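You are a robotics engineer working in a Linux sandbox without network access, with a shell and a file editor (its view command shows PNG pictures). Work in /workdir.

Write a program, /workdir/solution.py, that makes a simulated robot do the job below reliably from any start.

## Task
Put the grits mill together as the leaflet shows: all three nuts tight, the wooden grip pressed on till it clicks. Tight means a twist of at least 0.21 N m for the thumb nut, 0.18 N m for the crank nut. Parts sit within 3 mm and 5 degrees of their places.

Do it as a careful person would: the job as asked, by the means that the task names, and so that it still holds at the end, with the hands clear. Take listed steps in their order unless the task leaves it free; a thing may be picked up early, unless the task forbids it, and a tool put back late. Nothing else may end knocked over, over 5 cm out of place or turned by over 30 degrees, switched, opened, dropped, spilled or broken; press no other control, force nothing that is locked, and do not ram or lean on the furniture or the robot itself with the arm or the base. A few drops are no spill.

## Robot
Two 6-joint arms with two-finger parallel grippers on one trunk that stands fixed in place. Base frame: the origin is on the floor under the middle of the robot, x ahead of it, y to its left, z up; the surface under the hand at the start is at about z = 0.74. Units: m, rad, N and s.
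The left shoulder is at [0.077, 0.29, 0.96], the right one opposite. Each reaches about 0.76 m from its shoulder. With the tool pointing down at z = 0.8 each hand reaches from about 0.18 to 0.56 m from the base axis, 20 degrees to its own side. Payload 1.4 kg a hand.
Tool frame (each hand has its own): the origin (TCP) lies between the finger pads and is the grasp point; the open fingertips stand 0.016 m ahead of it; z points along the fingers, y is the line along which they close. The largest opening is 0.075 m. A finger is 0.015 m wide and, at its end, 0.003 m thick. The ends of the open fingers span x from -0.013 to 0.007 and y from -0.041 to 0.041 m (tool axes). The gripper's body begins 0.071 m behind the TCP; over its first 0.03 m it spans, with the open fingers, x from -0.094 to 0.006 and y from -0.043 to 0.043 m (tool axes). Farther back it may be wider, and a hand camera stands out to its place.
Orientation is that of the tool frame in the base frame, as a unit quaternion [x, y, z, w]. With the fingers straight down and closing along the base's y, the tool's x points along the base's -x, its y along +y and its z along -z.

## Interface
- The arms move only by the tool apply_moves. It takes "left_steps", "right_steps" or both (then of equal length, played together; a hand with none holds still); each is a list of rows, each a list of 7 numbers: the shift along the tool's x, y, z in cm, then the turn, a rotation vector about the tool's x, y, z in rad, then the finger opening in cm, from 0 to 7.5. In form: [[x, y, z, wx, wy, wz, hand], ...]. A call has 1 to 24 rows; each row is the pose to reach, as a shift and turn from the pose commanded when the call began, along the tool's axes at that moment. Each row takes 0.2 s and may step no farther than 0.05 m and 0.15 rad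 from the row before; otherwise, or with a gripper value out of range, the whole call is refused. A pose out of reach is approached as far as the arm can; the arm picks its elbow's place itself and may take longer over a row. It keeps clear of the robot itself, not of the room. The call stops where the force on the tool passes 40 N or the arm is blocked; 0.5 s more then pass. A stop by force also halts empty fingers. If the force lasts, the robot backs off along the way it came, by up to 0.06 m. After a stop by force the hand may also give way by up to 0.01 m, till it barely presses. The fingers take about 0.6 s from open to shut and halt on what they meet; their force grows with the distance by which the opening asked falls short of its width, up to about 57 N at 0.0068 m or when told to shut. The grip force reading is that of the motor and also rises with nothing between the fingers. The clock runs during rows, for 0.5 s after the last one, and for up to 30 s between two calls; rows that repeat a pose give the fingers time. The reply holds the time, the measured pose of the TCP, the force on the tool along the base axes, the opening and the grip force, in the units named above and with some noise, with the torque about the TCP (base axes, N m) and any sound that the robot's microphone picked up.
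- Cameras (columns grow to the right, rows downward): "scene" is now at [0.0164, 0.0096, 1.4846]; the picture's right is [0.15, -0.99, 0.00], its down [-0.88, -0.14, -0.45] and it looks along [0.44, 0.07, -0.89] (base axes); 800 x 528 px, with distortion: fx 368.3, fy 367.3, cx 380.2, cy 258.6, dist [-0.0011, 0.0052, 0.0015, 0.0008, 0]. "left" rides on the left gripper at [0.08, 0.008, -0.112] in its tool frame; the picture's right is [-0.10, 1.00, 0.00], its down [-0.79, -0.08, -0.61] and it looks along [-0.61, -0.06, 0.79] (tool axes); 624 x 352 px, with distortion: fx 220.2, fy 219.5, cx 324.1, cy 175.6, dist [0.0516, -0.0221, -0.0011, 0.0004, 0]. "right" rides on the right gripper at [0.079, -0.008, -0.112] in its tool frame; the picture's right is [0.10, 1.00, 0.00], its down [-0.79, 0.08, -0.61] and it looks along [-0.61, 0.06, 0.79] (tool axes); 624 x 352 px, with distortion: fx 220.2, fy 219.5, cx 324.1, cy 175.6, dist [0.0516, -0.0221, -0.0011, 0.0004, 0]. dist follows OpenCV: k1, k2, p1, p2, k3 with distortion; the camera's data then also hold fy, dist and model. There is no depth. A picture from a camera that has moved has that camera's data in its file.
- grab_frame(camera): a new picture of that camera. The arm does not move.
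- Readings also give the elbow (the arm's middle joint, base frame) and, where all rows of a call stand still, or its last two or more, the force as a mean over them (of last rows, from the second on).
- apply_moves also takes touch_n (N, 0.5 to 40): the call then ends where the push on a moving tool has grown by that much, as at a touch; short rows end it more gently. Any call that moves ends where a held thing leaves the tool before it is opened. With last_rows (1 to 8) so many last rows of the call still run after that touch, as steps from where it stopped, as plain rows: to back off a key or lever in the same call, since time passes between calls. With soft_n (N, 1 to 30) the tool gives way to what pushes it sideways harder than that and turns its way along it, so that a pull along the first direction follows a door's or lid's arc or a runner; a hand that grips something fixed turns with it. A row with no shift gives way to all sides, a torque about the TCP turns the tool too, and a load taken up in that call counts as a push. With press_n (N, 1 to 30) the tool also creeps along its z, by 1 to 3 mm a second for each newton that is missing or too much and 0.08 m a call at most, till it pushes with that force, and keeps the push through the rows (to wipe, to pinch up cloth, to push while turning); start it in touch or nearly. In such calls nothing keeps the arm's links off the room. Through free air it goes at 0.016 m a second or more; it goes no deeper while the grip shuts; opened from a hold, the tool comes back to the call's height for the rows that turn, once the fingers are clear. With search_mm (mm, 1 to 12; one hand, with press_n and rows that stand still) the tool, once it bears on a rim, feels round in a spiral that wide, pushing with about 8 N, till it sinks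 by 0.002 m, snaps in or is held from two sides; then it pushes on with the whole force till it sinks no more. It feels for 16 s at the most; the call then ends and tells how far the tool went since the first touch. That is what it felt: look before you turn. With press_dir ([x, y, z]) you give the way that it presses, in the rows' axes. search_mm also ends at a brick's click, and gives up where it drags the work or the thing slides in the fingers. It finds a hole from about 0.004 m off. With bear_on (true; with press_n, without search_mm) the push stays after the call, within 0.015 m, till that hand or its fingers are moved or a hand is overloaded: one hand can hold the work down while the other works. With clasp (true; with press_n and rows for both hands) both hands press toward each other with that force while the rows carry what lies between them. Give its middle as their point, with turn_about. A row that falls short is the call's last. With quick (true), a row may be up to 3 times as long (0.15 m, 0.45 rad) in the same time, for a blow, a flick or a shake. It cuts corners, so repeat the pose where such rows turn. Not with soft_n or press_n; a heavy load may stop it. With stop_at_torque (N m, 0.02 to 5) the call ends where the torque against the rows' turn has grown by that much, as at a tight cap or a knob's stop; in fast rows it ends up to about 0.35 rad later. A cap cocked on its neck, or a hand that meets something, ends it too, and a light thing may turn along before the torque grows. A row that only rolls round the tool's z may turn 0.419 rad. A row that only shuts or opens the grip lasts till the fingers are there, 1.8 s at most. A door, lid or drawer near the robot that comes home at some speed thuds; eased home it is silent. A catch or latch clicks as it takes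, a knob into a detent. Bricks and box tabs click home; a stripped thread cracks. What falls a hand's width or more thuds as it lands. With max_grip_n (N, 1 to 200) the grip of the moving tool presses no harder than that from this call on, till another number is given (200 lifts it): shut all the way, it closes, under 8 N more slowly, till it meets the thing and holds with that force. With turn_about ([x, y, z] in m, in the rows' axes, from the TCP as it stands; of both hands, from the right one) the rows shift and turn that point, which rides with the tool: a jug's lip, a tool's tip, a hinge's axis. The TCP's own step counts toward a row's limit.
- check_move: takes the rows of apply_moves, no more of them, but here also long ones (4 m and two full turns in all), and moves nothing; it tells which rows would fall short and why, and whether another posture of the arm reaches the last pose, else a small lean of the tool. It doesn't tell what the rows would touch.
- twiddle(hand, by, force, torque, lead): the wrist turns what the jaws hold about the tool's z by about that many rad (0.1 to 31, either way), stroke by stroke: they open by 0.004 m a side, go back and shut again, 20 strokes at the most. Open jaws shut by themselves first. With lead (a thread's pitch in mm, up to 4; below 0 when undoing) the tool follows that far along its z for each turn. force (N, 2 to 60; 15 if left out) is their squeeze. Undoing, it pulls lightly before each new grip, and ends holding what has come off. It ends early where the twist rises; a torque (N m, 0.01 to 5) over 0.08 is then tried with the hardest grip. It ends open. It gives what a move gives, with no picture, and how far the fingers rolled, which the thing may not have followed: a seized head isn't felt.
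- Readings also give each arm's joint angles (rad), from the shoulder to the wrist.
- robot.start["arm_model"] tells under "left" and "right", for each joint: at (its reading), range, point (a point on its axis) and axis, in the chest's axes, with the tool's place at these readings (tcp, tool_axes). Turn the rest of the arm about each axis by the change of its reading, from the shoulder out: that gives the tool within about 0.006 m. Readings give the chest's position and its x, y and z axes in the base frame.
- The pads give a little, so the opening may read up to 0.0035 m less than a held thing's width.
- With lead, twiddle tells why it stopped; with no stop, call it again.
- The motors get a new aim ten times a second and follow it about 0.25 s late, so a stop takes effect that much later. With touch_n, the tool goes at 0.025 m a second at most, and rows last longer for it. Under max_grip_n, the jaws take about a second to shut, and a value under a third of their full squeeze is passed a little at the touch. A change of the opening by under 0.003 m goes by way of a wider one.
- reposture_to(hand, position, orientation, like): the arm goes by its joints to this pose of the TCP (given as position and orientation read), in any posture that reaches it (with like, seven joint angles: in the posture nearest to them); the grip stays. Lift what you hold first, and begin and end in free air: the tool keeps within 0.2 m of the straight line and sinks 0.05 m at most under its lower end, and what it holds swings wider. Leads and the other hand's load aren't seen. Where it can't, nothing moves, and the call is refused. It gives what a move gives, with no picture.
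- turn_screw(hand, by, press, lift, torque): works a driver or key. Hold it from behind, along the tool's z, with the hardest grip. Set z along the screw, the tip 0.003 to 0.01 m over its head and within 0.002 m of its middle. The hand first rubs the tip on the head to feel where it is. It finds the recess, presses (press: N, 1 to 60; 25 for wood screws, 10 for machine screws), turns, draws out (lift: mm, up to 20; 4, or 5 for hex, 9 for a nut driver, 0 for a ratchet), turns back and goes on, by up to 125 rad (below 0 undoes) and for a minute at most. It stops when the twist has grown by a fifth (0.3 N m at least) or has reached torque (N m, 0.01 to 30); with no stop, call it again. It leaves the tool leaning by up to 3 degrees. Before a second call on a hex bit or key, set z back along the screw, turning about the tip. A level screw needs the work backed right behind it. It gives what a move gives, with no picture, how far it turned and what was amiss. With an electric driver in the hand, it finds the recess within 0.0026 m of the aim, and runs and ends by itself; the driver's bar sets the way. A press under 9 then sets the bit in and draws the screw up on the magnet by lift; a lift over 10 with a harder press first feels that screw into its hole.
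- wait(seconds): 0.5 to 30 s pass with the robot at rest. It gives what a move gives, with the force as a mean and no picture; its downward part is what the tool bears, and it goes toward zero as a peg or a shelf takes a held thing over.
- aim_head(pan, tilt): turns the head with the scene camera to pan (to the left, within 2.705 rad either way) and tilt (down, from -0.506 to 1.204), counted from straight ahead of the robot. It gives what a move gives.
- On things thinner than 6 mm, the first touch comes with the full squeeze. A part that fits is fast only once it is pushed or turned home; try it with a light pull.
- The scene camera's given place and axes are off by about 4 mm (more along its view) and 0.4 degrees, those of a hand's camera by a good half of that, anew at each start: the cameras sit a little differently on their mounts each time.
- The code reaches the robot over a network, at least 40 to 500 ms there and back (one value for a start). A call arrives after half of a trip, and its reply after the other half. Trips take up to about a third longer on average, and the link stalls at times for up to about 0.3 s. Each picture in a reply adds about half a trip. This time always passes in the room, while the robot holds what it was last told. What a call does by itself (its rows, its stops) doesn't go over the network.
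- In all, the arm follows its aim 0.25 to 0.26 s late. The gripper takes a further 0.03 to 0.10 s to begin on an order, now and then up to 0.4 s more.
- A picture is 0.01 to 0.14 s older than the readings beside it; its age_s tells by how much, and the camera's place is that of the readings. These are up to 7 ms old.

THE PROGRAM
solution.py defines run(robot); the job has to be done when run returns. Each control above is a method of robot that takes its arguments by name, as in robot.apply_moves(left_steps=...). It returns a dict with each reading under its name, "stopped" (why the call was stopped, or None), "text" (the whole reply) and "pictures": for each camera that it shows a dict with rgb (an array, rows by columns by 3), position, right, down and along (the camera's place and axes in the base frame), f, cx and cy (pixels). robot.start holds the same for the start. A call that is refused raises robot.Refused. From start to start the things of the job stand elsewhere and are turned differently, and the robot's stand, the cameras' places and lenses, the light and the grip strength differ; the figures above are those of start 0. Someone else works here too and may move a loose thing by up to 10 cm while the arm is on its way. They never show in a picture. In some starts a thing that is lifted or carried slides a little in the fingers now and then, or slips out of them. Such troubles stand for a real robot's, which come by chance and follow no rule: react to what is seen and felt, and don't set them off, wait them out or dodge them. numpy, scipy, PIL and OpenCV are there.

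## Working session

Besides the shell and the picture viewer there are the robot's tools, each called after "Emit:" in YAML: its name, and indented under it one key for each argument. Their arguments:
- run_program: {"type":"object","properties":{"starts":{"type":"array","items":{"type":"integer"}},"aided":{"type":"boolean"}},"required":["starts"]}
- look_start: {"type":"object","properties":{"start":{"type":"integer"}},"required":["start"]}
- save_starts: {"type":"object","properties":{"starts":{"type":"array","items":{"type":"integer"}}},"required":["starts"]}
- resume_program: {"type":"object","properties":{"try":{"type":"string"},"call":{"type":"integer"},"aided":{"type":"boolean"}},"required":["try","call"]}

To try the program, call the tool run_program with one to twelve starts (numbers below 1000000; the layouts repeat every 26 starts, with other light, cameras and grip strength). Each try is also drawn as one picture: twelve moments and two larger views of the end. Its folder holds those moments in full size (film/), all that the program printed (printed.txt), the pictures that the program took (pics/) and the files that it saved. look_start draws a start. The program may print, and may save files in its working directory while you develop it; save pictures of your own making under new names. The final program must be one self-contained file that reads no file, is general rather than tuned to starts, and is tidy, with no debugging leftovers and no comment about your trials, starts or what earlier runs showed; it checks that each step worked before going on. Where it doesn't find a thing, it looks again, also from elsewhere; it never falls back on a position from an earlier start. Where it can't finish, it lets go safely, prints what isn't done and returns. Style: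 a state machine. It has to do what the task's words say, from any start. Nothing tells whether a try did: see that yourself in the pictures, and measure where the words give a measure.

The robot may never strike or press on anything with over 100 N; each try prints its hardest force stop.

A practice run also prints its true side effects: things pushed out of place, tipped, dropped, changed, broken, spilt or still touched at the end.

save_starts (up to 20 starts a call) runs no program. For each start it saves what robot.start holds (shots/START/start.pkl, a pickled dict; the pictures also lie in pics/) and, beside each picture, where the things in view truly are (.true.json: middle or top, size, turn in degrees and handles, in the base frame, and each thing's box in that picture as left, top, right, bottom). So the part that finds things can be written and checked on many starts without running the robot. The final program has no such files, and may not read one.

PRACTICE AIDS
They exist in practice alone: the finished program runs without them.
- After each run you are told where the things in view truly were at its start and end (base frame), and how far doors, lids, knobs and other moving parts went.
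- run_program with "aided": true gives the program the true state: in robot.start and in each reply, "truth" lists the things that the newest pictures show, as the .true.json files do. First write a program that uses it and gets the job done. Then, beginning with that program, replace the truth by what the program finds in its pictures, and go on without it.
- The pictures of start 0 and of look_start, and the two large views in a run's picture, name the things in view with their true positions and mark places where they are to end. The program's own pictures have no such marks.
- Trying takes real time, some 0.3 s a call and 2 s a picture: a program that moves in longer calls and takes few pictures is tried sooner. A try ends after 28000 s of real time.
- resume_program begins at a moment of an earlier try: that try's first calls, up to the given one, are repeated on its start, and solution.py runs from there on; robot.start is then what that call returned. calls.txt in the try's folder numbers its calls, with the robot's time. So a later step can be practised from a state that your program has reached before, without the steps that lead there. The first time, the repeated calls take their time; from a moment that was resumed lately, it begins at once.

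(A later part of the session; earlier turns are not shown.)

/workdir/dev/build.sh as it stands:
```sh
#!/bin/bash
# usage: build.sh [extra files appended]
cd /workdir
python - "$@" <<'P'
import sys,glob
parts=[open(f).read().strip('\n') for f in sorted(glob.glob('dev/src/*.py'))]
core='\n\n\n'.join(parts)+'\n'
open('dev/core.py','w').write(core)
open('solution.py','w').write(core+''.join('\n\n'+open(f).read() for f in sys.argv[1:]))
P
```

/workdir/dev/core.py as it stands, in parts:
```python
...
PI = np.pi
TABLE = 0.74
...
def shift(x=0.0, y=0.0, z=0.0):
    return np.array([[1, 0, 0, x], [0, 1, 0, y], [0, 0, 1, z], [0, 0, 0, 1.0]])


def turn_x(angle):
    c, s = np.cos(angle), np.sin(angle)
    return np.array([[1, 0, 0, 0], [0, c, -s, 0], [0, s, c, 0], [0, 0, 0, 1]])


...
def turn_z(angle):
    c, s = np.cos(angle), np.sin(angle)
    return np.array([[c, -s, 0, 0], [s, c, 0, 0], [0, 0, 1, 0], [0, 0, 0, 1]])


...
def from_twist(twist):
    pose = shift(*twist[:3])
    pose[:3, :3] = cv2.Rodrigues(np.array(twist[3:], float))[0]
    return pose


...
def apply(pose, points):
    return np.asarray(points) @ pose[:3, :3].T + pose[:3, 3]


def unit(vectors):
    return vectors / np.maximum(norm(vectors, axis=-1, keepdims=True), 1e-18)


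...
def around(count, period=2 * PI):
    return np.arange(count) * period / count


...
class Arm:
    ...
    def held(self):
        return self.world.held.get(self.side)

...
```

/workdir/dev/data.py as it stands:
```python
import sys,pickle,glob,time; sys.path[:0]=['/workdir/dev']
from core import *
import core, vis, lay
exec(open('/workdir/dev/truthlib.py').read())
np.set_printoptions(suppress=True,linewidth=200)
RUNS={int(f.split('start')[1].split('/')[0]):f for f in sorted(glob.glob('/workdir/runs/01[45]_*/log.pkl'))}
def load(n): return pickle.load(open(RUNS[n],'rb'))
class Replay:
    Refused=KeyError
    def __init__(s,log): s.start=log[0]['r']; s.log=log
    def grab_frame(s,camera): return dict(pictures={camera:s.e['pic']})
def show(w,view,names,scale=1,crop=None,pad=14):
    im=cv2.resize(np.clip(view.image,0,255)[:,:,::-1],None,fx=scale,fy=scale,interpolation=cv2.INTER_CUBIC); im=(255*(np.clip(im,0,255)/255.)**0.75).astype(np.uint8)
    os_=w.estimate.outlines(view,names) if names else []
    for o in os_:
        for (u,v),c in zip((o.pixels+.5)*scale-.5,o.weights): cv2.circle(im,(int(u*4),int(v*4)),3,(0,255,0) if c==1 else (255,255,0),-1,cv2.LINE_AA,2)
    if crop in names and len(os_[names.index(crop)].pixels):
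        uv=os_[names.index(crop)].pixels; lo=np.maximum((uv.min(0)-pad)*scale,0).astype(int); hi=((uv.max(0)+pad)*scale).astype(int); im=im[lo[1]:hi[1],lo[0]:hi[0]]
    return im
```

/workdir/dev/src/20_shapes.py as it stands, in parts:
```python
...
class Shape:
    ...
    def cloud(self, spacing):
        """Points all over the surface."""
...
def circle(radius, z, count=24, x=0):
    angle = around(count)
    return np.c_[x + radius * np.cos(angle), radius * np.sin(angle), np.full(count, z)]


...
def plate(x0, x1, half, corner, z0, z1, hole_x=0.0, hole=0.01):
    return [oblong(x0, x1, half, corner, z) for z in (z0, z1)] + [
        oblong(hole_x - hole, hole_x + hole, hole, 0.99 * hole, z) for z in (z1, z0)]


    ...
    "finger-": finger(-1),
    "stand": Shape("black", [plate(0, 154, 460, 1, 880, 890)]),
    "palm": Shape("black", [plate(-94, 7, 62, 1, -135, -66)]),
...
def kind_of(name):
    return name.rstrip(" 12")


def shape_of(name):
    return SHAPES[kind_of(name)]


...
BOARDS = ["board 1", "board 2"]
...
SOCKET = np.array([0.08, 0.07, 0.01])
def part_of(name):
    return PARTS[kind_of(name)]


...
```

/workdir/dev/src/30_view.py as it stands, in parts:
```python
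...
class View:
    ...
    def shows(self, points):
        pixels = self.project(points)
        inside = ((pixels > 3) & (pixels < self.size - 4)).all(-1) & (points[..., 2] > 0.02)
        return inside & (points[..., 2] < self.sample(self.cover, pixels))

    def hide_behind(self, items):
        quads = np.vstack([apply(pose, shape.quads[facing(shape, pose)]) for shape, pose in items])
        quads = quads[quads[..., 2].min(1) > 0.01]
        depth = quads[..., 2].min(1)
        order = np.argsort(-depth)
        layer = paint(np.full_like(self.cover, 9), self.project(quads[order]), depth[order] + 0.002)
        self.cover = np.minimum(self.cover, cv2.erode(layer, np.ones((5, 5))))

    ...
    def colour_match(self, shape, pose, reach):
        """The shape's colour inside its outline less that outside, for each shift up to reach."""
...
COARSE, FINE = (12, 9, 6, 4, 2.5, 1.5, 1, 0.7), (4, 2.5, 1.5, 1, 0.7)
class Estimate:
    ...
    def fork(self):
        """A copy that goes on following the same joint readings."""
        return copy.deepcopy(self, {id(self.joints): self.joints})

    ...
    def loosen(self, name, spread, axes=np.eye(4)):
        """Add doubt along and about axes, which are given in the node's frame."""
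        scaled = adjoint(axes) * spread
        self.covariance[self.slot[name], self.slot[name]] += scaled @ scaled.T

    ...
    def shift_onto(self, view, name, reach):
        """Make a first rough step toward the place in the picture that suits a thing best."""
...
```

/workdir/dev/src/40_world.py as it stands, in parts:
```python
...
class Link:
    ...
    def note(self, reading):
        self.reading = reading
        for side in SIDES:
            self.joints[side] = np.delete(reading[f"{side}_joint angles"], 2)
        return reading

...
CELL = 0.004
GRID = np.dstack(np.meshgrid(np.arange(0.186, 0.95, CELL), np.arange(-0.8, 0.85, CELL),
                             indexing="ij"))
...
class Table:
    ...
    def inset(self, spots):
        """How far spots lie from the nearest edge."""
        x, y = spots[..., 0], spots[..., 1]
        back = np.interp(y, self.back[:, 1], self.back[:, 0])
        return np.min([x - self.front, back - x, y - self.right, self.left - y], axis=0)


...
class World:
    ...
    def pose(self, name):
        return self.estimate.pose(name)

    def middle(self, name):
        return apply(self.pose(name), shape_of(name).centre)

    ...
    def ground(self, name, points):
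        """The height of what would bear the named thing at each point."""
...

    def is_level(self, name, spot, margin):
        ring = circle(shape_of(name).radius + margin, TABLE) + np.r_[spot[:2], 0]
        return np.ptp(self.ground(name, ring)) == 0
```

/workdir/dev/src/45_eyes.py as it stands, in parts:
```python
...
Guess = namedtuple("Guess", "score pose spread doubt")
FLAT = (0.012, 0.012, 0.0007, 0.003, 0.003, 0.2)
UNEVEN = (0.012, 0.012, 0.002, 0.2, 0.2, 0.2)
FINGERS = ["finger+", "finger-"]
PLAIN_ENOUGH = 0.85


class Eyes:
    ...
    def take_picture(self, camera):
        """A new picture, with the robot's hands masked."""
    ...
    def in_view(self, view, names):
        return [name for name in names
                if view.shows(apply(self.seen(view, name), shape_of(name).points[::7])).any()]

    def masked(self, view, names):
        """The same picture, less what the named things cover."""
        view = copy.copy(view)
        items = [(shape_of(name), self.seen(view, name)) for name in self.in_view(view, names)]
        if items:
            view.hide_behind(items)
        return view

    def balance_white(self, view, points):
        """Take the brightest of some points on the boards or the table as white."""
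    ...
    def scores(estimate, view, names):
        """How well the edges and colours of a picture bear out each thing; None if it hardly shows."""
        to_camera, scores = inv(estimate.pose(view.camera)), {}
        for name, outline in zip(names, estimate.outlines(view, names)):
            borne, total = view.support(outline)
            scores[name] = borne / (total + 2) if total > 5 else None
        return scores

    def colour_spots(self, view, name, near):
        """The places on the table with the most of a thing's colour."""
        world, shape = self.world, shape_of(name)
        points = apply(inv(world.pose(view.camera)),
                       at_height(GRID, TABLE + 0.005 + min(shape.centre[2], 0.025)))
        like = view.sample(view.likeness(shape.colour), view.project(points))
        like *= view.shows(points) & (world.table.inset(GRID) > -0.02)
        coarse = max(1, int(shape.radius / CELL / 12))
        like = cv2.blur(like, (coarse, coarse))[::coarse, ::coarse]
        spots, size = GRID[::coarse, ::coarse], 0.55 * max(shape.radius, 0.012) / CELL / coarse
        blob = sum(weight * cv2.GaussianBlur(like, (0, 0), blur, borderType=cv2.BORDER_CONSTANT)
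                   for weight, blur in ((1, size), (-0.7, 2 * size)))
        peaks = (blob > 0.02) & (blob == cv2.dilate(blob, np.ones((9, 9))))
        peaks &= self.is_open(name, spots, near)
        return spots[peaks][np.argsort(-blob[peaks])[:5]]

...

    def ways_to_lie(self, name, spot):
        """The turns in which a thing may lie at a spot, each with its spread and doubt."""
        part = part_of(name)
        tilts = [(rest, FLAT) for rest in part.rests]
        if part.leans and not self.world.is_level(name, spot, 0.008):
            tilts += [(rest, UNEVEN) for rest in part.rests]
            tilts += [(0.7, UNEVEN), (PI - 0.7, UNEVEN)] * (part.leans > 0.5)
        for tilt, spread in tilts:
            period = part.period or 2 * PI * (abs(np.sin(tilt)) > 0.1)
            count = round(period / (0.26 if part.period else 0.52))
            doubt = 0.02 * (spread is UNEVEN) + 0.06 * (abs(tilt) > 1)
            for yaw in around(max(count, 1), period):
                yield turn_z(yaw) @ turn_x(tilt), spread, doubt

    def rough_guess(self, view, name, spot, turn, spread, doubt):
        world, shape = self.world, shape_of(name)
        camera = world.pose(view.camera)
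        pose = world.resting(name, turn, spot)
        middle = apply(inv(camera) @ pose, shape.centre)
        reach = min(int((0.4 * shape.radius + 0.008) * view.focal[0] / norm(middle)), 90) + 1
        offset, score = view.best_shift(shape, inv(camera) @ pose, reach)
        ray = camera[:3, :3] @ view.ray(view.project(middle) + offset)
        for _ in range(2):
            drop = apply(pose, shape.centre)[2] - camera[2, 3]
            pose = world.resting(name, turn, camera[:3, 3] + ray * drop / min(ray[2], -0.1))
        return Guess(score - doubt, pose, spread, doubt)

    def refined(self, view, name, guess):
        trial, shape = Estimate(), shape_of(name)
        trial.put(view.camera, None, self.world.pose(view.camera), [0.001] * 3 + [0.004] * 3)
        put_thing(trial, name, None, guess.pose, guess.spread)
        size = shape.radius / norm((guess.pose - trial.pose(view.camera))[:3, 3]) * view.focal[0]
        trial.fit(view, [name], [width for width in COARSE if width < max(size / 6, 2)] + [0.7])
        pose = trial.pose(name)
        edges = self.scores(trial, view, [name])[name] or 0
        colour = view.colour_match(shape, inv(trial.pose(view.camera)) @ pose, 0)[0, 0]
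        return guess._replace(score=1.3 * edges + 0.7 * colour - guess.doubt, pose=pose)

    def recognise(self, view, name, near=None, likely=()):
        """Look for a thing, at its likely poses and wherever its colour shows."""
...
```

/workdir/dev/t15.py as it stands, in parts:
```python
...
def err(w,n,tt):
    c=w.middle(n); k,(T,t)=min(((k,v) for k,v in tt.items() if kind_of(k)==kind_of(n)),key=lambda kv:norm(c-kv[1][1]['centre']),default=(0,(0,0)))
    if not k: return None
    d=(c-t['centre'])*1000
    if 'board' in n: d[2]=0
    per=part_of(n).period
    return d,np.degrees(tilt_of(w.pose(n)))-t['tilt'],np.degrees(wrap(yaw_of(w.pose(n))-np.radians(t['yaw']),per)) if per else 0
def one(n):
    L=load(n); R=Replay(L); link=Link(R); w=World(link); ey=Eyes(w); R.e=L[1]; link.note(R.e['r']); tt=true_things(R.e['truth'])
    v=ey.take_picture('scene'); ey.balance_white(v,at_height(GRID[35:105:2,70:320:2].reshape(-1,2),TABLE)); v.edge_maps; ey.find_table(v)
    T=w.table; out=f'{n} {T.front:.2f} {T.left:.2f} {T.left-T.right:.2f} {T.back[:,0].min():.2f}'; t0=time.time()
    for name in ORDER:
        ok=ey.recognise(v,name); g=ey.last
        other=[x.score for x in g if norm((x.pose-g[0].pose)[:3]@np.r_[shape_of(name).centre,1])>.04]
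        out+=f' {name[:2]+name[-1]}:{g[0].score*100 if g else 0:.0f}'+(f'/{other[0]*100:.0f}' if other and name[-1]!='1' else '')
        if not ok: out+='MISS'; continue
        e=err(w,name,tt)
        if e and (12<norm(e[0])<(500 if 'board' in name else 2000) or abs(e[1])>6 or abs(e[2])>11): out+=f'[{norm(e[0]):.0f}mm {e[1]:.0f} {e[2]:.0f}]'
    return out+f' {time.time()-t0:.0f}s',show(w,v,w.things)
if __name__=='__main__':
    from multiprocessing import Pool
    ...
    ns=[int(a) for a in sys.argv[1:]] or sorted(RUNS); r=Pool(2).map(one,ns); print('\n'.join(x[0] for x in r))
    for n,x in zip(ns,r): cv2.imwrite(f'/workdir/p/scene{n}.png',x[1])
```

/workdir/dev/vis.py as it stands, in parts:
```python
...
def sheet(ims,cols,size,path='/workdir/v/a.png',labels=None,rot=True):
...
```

View /workdir/v/a.png

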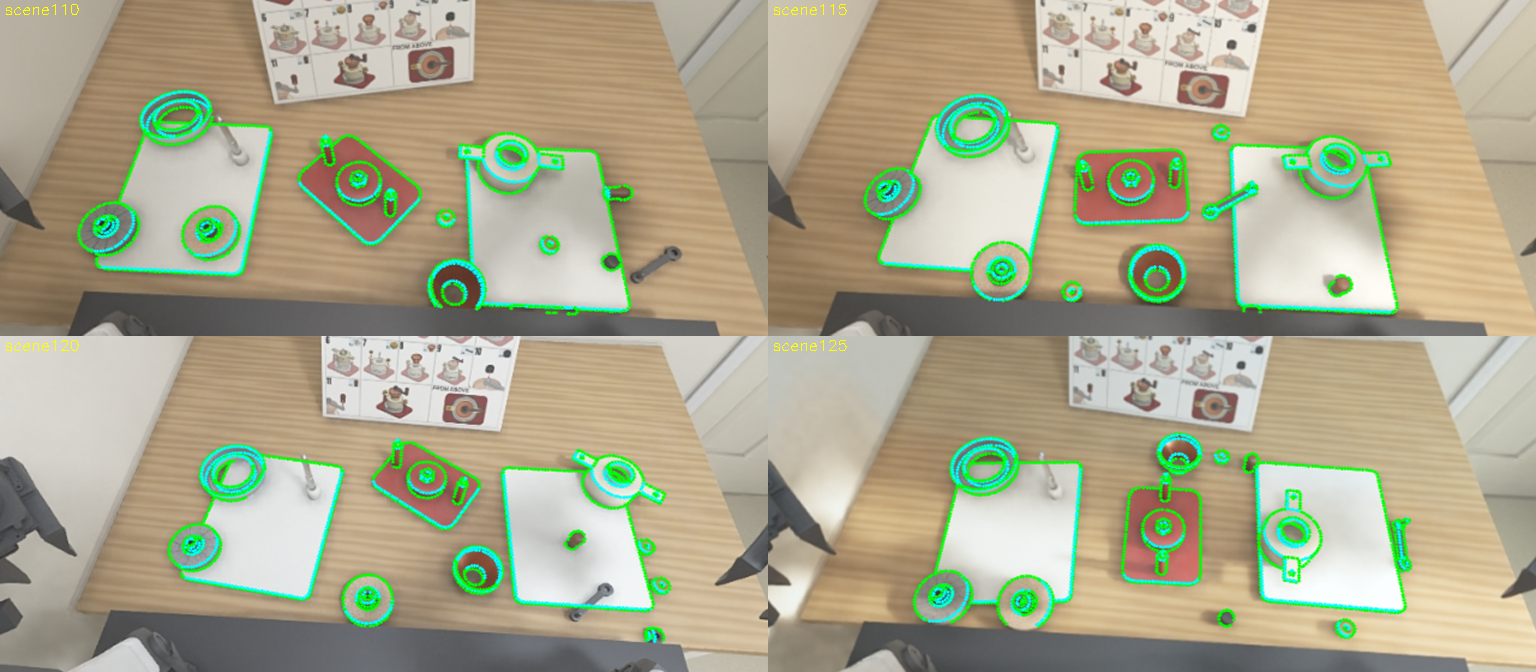

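```bash
cd /workdir; python - <<'E'
p='dev/src/20_shapes.py'; s=open(p).read()
s=s.replace('plate(0, 154, 460','plate(0, 160, 460')
open(p,'w').write(s)
p='dev/src/40_world.py'; s=open(p).read()
s=s.replace('np.arange(0.186, 0.95, CELL)','np.arange(0.13, 0.95, CELL)')
open(p,'w').write(s)
p='dev/src/45_eyes.py'; s=open(p).read()
s=s.replace('''        like *= view.shows(points) & (world.table.inset(GRID) > -0.02)
''','''        inset = np.maximum(world.table.inset(GRID), world.table.inset(GRID + (0.05, 0)))
        like *= view.shows(points) & (inset > -0.02)
''')
s=s.replace("return Guess(score - doubt, pose, spread, doubt)","return Guess(score * view.fullness(shape, inv(camera) @ pose) - doubt, pose, spread, doubt)")
s=s.replace('''        edges = self.scores(trial, view, [name])[name] or 0
        colour = view.colour_match(shape, inv(trial.pose(view.camera)) @ pose, 0)[0, 0]
        return guess._replace(score=1.3 * edges + 0.7 * colour - guess.doubt, pose=pose)
''','''        seen = inv(trial.pose(view.camera)) @ pose
        score = (1.3 * (self.scores(trial, view, [name])[name] or 0)
                 + 0.7 * view.colour_match(shape, seen, 0)[0, 0])
        return guess._replace(score=score * view.fullness(shape, seen) - guess.doubt, pose=pose)
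''')
s=s.replace("        to_camera, scores = inv(estimate.pose(view.camera)), {}\n","        scores = {}\n")
s+='''
    def fit(self, view, names, widths=COARSE):
        """Fit those of the named things that the picture bears out; gives their scores."""
        world = self.world
        view = self.masked(view, [name for name in world.things if name not in names + BOARDS])
        names, doubtful = self.in_view(view, names), {}
        while names:
            trial = world.estimate.fork()
            trial.fit(view, names, widths)
            scores = self.scores(trial, view, names)
            poor = {name: score for name, score in scores.items()
                    if score is not None and score < BORNE_OUT}
            if not poor:
                world.estimate = trial
                return scores | doubtful
            doubtful |= poor
            names = [name for name in names if name not in poor]
        return doubtful

    def look(self, camera, also=()):
        """Take a picture with a hand and place it by the boards, the mill and the fingers."""
        world = self.world
        view = self.take_picture(camera)
        names = [name for name in world.things
                 if name in [*BOARDS, *world.mill, world.held.get(camera), *also]] + FINGERS
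        if view.camera not in self.whites:
            world.estimate.fit(view, FINGERS, COARSE[2:])
            world.estimate.shift_onto(self.masked(view, FINGERS), "base", 45)
        view.scores = self.fit(view, names, COARSE[2 * (view.camera in self.whites):])
        if view.camera not in self.whites:
            self.balance_white(view, np.vstack([apply(world.pose(name), shape_of(name).cloud(0.01))
                                                for name in BOARDS]))
        return self.masked(view, FINGERS)
'''
s=s.replace("PLAIN_ENOUGH = 0.85\n","PLAIN_ENOUGH = 0.85\nBORNE_OUT = 0.35\n")
open(p,'w').write(s)
p='dev/src/30_view.py'; s=open(p).read()
s=s.replace('''    def hide_behind(self, items):''','''    def fullness(self, shape, pose):
        """1 for a shape that is mostly in sight, falling to 0 for a hidden one."""
        return min(1.0, np.sqrt(self.shows(apply(pose, shape.points[::5])).mean() / 0.8))

    def hide_behind(self, items):''')
open(p,'w').write(s)
p='dev/t15.py'; s=open(p).read()
s=s.replace("GRID[35:105:2,70:320:2]","GRID[42:112:2,80:330:2]")
s=s.replace("    return out+f' {time.time()-t0:.0f}s',show(w,v,w.things)\n",'''    cv2.imwrite(f'/workdir/p/scene{n}.png',show(w,v,w.things)); w.mill=['base']; ims=[]
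    if MODE=='hand':
      out=f'{n}'
      for e in L[2:]:
        R.e=e; link.note(e['r']); w.estimate.loosen(e['h'],(0.001, 0.0015, 0.0015, 0.002, 0.002, 0.002)); v=ey.look(e['h']); name=e['tag']; sc=v.scores
        low={k:round(x,2) for k,x in sc.items() if x is not None and x<.4}
        if name=='base': out+=f' B{sc["base"]*100:.0f}'+(str(low) if low else ''); cv2.imwrite(f'/workdir/p/base{n}{e["h"]}.png',show(w,v,list(sc))); continue
        c=np.array(tt[name][1]['centre']); name=min((k for k in w.things if kind_of(k)==kind_of(name)),key=lambda k:norm(w.middle(k)-c),default=name)
        if name=='spindle': ok=ey.recognise(v,name,c,[(w.pose(b)@turn_z(a)@shift(*SOCKET),(.002,.002,.001,.02,.02,0)) for b in BOARDS for a in(0,PI)])
        else: ok=ey.recognise(v,name,c)
        g=ey.last; other=[x.score for x in g if norm((x.pose-g[0].pose)[:3,2])>.4]
        out+=f' {name[:2]+name[-1]}:{g[0].score*100 if g else 0:.0f}'+(f'/{other[0]*100:.0f}' if other else '')+(str(low) if low else '')
        if not ok: out+='MISS'; continue
        d=err(w,name,tt); ims.append((f'{n} {name}',show(w,v,[name],3,name)))
        if norm(d[0])>12 or abs(d[0][2])>2 or abs(d[1])>2.5 or abs(d[2])>3: out+=f'[{norm(d[0]):.0f}mm z{d[0][2]:.0f} {d[1]:.0f} {d[2]:.0f}]'
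    return (out+f' {time.time()-t0:.0f}s').replace('np.float64',''),ims
''').replace("def one(n)","import os; MODE=os.environ.get('M','scene')\ndef one(n)").replace("    for n,x in zip(ns,r): cv2.imwrite(f'/workdir/p/scene{n}.png',x[1])","    pickle.dump([i for x in r for i in x[1]],open('/workdir/p/ims.pkl','wb'))")
open(p,'w').write(s)
E
cat > dev/ims.py <<'E'
import sys,pickle,re,vis
L=[x for x in pickle.load(open('/workdir/p/ims.pkl','rb')) if re.search(sys.argv[1],x[0])]
vis.sheet([x[1] for x in L],min(6,len(L)),(230,200),labels=[x[0] for x in L])
E
dev/build.sh; cd dev; export OMP_NUM_THREADS=1 OPENBLAS_NUM_THREADS=1; python t15.py 106 110 115 120; M=hand python t15.py
```

```text
106 0.20 0.63 1.29 0.63 bo1:160 bo2:146 bae:167 cae:155 rue:108/59[4mm -10 0] hor:150 pan:133 bee:163 crk:144 th1:157 th2:147 grp:143 crt:169 5s
110 0.20 0.68 1.28 0.61 bo1:156 bo2:144 bae:168 cae:155 rue:174 hor:146 pan:127 bee:171 crk:134/92 th1:157 th2:153 grp:134 crt:174 6s
115 0.20 0.69 1.28 0.59 bo1:155 bo2:142 bae:164 cae:139 rue:145[9mm 7 0] hor:162 pan:137 bee:157 crk:140 th1:162 th2:141 grp:128/65 crt:68/63MISS 5s
120 0.20 0.58 1.27 0.66 bo1:149 bo2:159 bae:173 cae:162 rue:145/49 hor:157 pan:155 bee:180 crk:136/105 th1:166 th2:149 grp:160 crt:145/110[5mm -90 0] 6s
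106 B69 B66 rue:96[10mm z2 -10 0] spe:113/69 pan:101 bee:147/40 B69 B75 hor:150/79 crk:166/99 grp:147 cae:134 crt:177/131 th2:156/129 th1:158/139 13s
108 B70 B73 th1:172/138 th2:165/131 spe:133/73 pan:129 rue:168 bee:113[4mm z3 -9 0] B66 B64 hor:150/80 cae:155 crk:169/99 crt:175/146 grp:120/85 13s
109 B72 B72 rue:160 spe:117/83 pan:126 bee:164 B74 B73 hor:120/61 th2:157/128 crk:126/92 th1:154/131 grp:158 cae:142 crt:174/133 13s
110 B75 B72 spe:123/71 rue:172 pan:120 bee:146 B67 B67{'board 1': (0.35)} hor:150/58 th1:156/129 cae:135 th2:159/127 crt:170/157 grp:122/89 crk:141 14s
112 B66 B66 hor:149/81 rue:154 spe:112/84 pan:76MISS bee:137 B67 B72 grp:108/76 crt:185/164 crk:161/102 th1:165/127 cae:151 th2:161/151[2mm z-1 -3 0] 13s
114 B67 B67 crt:164/134 spe:132/67 pan:120[9mm z-4 -0 0] rue:167 bee:151 B67 B63 th1:158/125 th2:151/127[6mm z0 3 0] crk:155/122 grp:154 cae:130 hor:147/83 13s
115 B72 B67 th2:158/133 6s
116 B74 B72 rue:160 spe:132/89 pan:85[7mm z-4 -3 0] bee:167 B63 B62 hor:142/68 crk:154/109[1mm z-1 3 0] th2:150/113 grp:143 cae:137 th1:152/123 crt:172/162 14s
119 B69 B73 crt:166/131 crk:173/117 rue:149 spe:123/89 pan:121 bee:155 B66 B65 th1:165/122 grp:154 th2:133/116[7mm z-2 -1 0] cae:144 hor:147/87 14s
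120 B68 B68 rue:141 spe:134/65 pan:129 bee:172 B68 B64 hor:147/79 grp:150 cae:151 crk:162/102 th2:154/131 th1:165/144 crt:130/118[3mm z0 -180 0] 15s
122 B72 B66 hor:157/88 rue:148 spe:119/75 pan:143 bee:167 B69 B68 grp:104/57 th2:156/123 crt:187/150 th1:153/134 cae:158 crk:163/118 14s
124 B64 B57 crk:138/100 spe:113/53 rue:137 pan:123 bee:75MISS B69 B70 grp:128 crt:170/153 th2:154/129[6mm z-4 -4 0] th1:151/128 cae:135 hor:137 16s
125 B64 B62 6s
```

```bash
cd /workdir; python - <<'E'
p='dev/src/45_eyes.py'; s=open(p).read()
a=s.index('    def ways_to_lie'); b=s.index('    def rough_guess')
s=s[:a]+'''    def ways_to_lie(self, name, spot):
        """The turns in which a thing may lie at a spot, each with its spread and doubt."""
        part, downhill = part_of(name), self.world.downhill(name, spot, 0.01)
        leans = [0] + [0.35 * part.leans, 0.8 * part.leans] * bool(part.leans and downhill.any())
        for rest, lean in product(part.rests, leans):
            leaning = from_twist(np.r_[0, 0, 0, lean * np.cross((0, 0, 1), downhill)])
            period = part.period or 2 * PI * (abs(np.sin(rest)) > 0.1)
            for yaw in around(max(1, round(period / (0.26 if part.period else 0.52))), period):
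                yield (leaning @ turn_z(yaw) @ turn_x(rest), UNEVEN if lean else FLAT,
                       0.02 * bool(lean) + 0.01 * lean + 0.06 * bool(rest) + 0.001 * rest)

'''+s[b:]
open(p,'w').write(s)
p='dev/src/40_world.py'; s=open(p).read()
a=s.index('    def is_level')
s=s[:a]+'''    def downhill(self, name, spot, margin):
        """The way that the ground falls under a thing at a spot; zero where it is level."""
        ring = circle(shape_of(name).radius + margin, 0)
        heights = self.ground(name, ring + np.r_[spot[:2], TABLE])
        return unit((heights.max() - heights) @ ring)
'''
open(p,'w').write(s)
E
dev/build.sh; cd dev; export OMP_NUM_THREADS=1 OPENBLAS_NUM_THREADS=1; M=hand python t15.py 106 108 112 116 120 124 122 110; python ims.py "crank nut|grip|(106|112|116) pan|120|124 hop"
```

```text
106 B69 B66 rue:96[10mm z2 -10 0] spe:113/68 pan:101 bee:147 B68 B75 hor:150/78 crk:166/105 grp:147 cae:134 crt:177/138 th2:156/132 th1:158/139 16s
108 B70 B73 th1:172/138 th2:165/130 spe:133/73 pan:129 rue:168 bee:145 B66 B63 hor:150/81 cae:155 crk:169/104 crt:175/146 grp:120/89 15s
112 B65 B66 hor:149/79 rue:154 spe:112/70 pan:118 bee:138 B68 B72 grp:108/76 crt:185/151 crk:130/120[5mm z3 19 -4] th1:165/126 cae:151 th2:136/130[2mm z-0 -49 0] 16s
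116 B73 B72 rue:160 spe:131/87 pan:141 bee:166 B63 B61 hor:142/70 crk:153/113[1mm z0 3 0] th2:149/113 grp:142 cae:137 th1:152/123 crt:171/145 15s
120 B69 B68 rue:142 spe:134/64 pan:129 bee:172 B68 B64 hor:148/79 grp:150 cae:151 crk:162/101 th2:157/118[3mm z0 3 0] th1:164/138 crt:130/119[3mm z0 -180 0] 16s
124 B64 B56 crk:138/98 spe:114/61 rue:137 pan:123 bee:74MISS B69 B70 grp:128 crt:170/142 th1:153/135[6mm z-4 -0 0] th2:151/128 cae:135 hor:136 17s
122 B72 B66 hor:156/88 rue:148 spe:119/75 pan:143 bee:167 B69 B67 grp:104/57 th2:155/125 crt:187/150 th1:153/133 cae:158 crk:163/118 14s
110 B75 B72 spe:121/69 rue:172 pan:121 bee:146 B67 B67{'board 1': (0.34)} hor:150/58 th1:156/129 cae:135/69 th2:159/126 crt:170/134 grp:122/89 crk:142 13s
```

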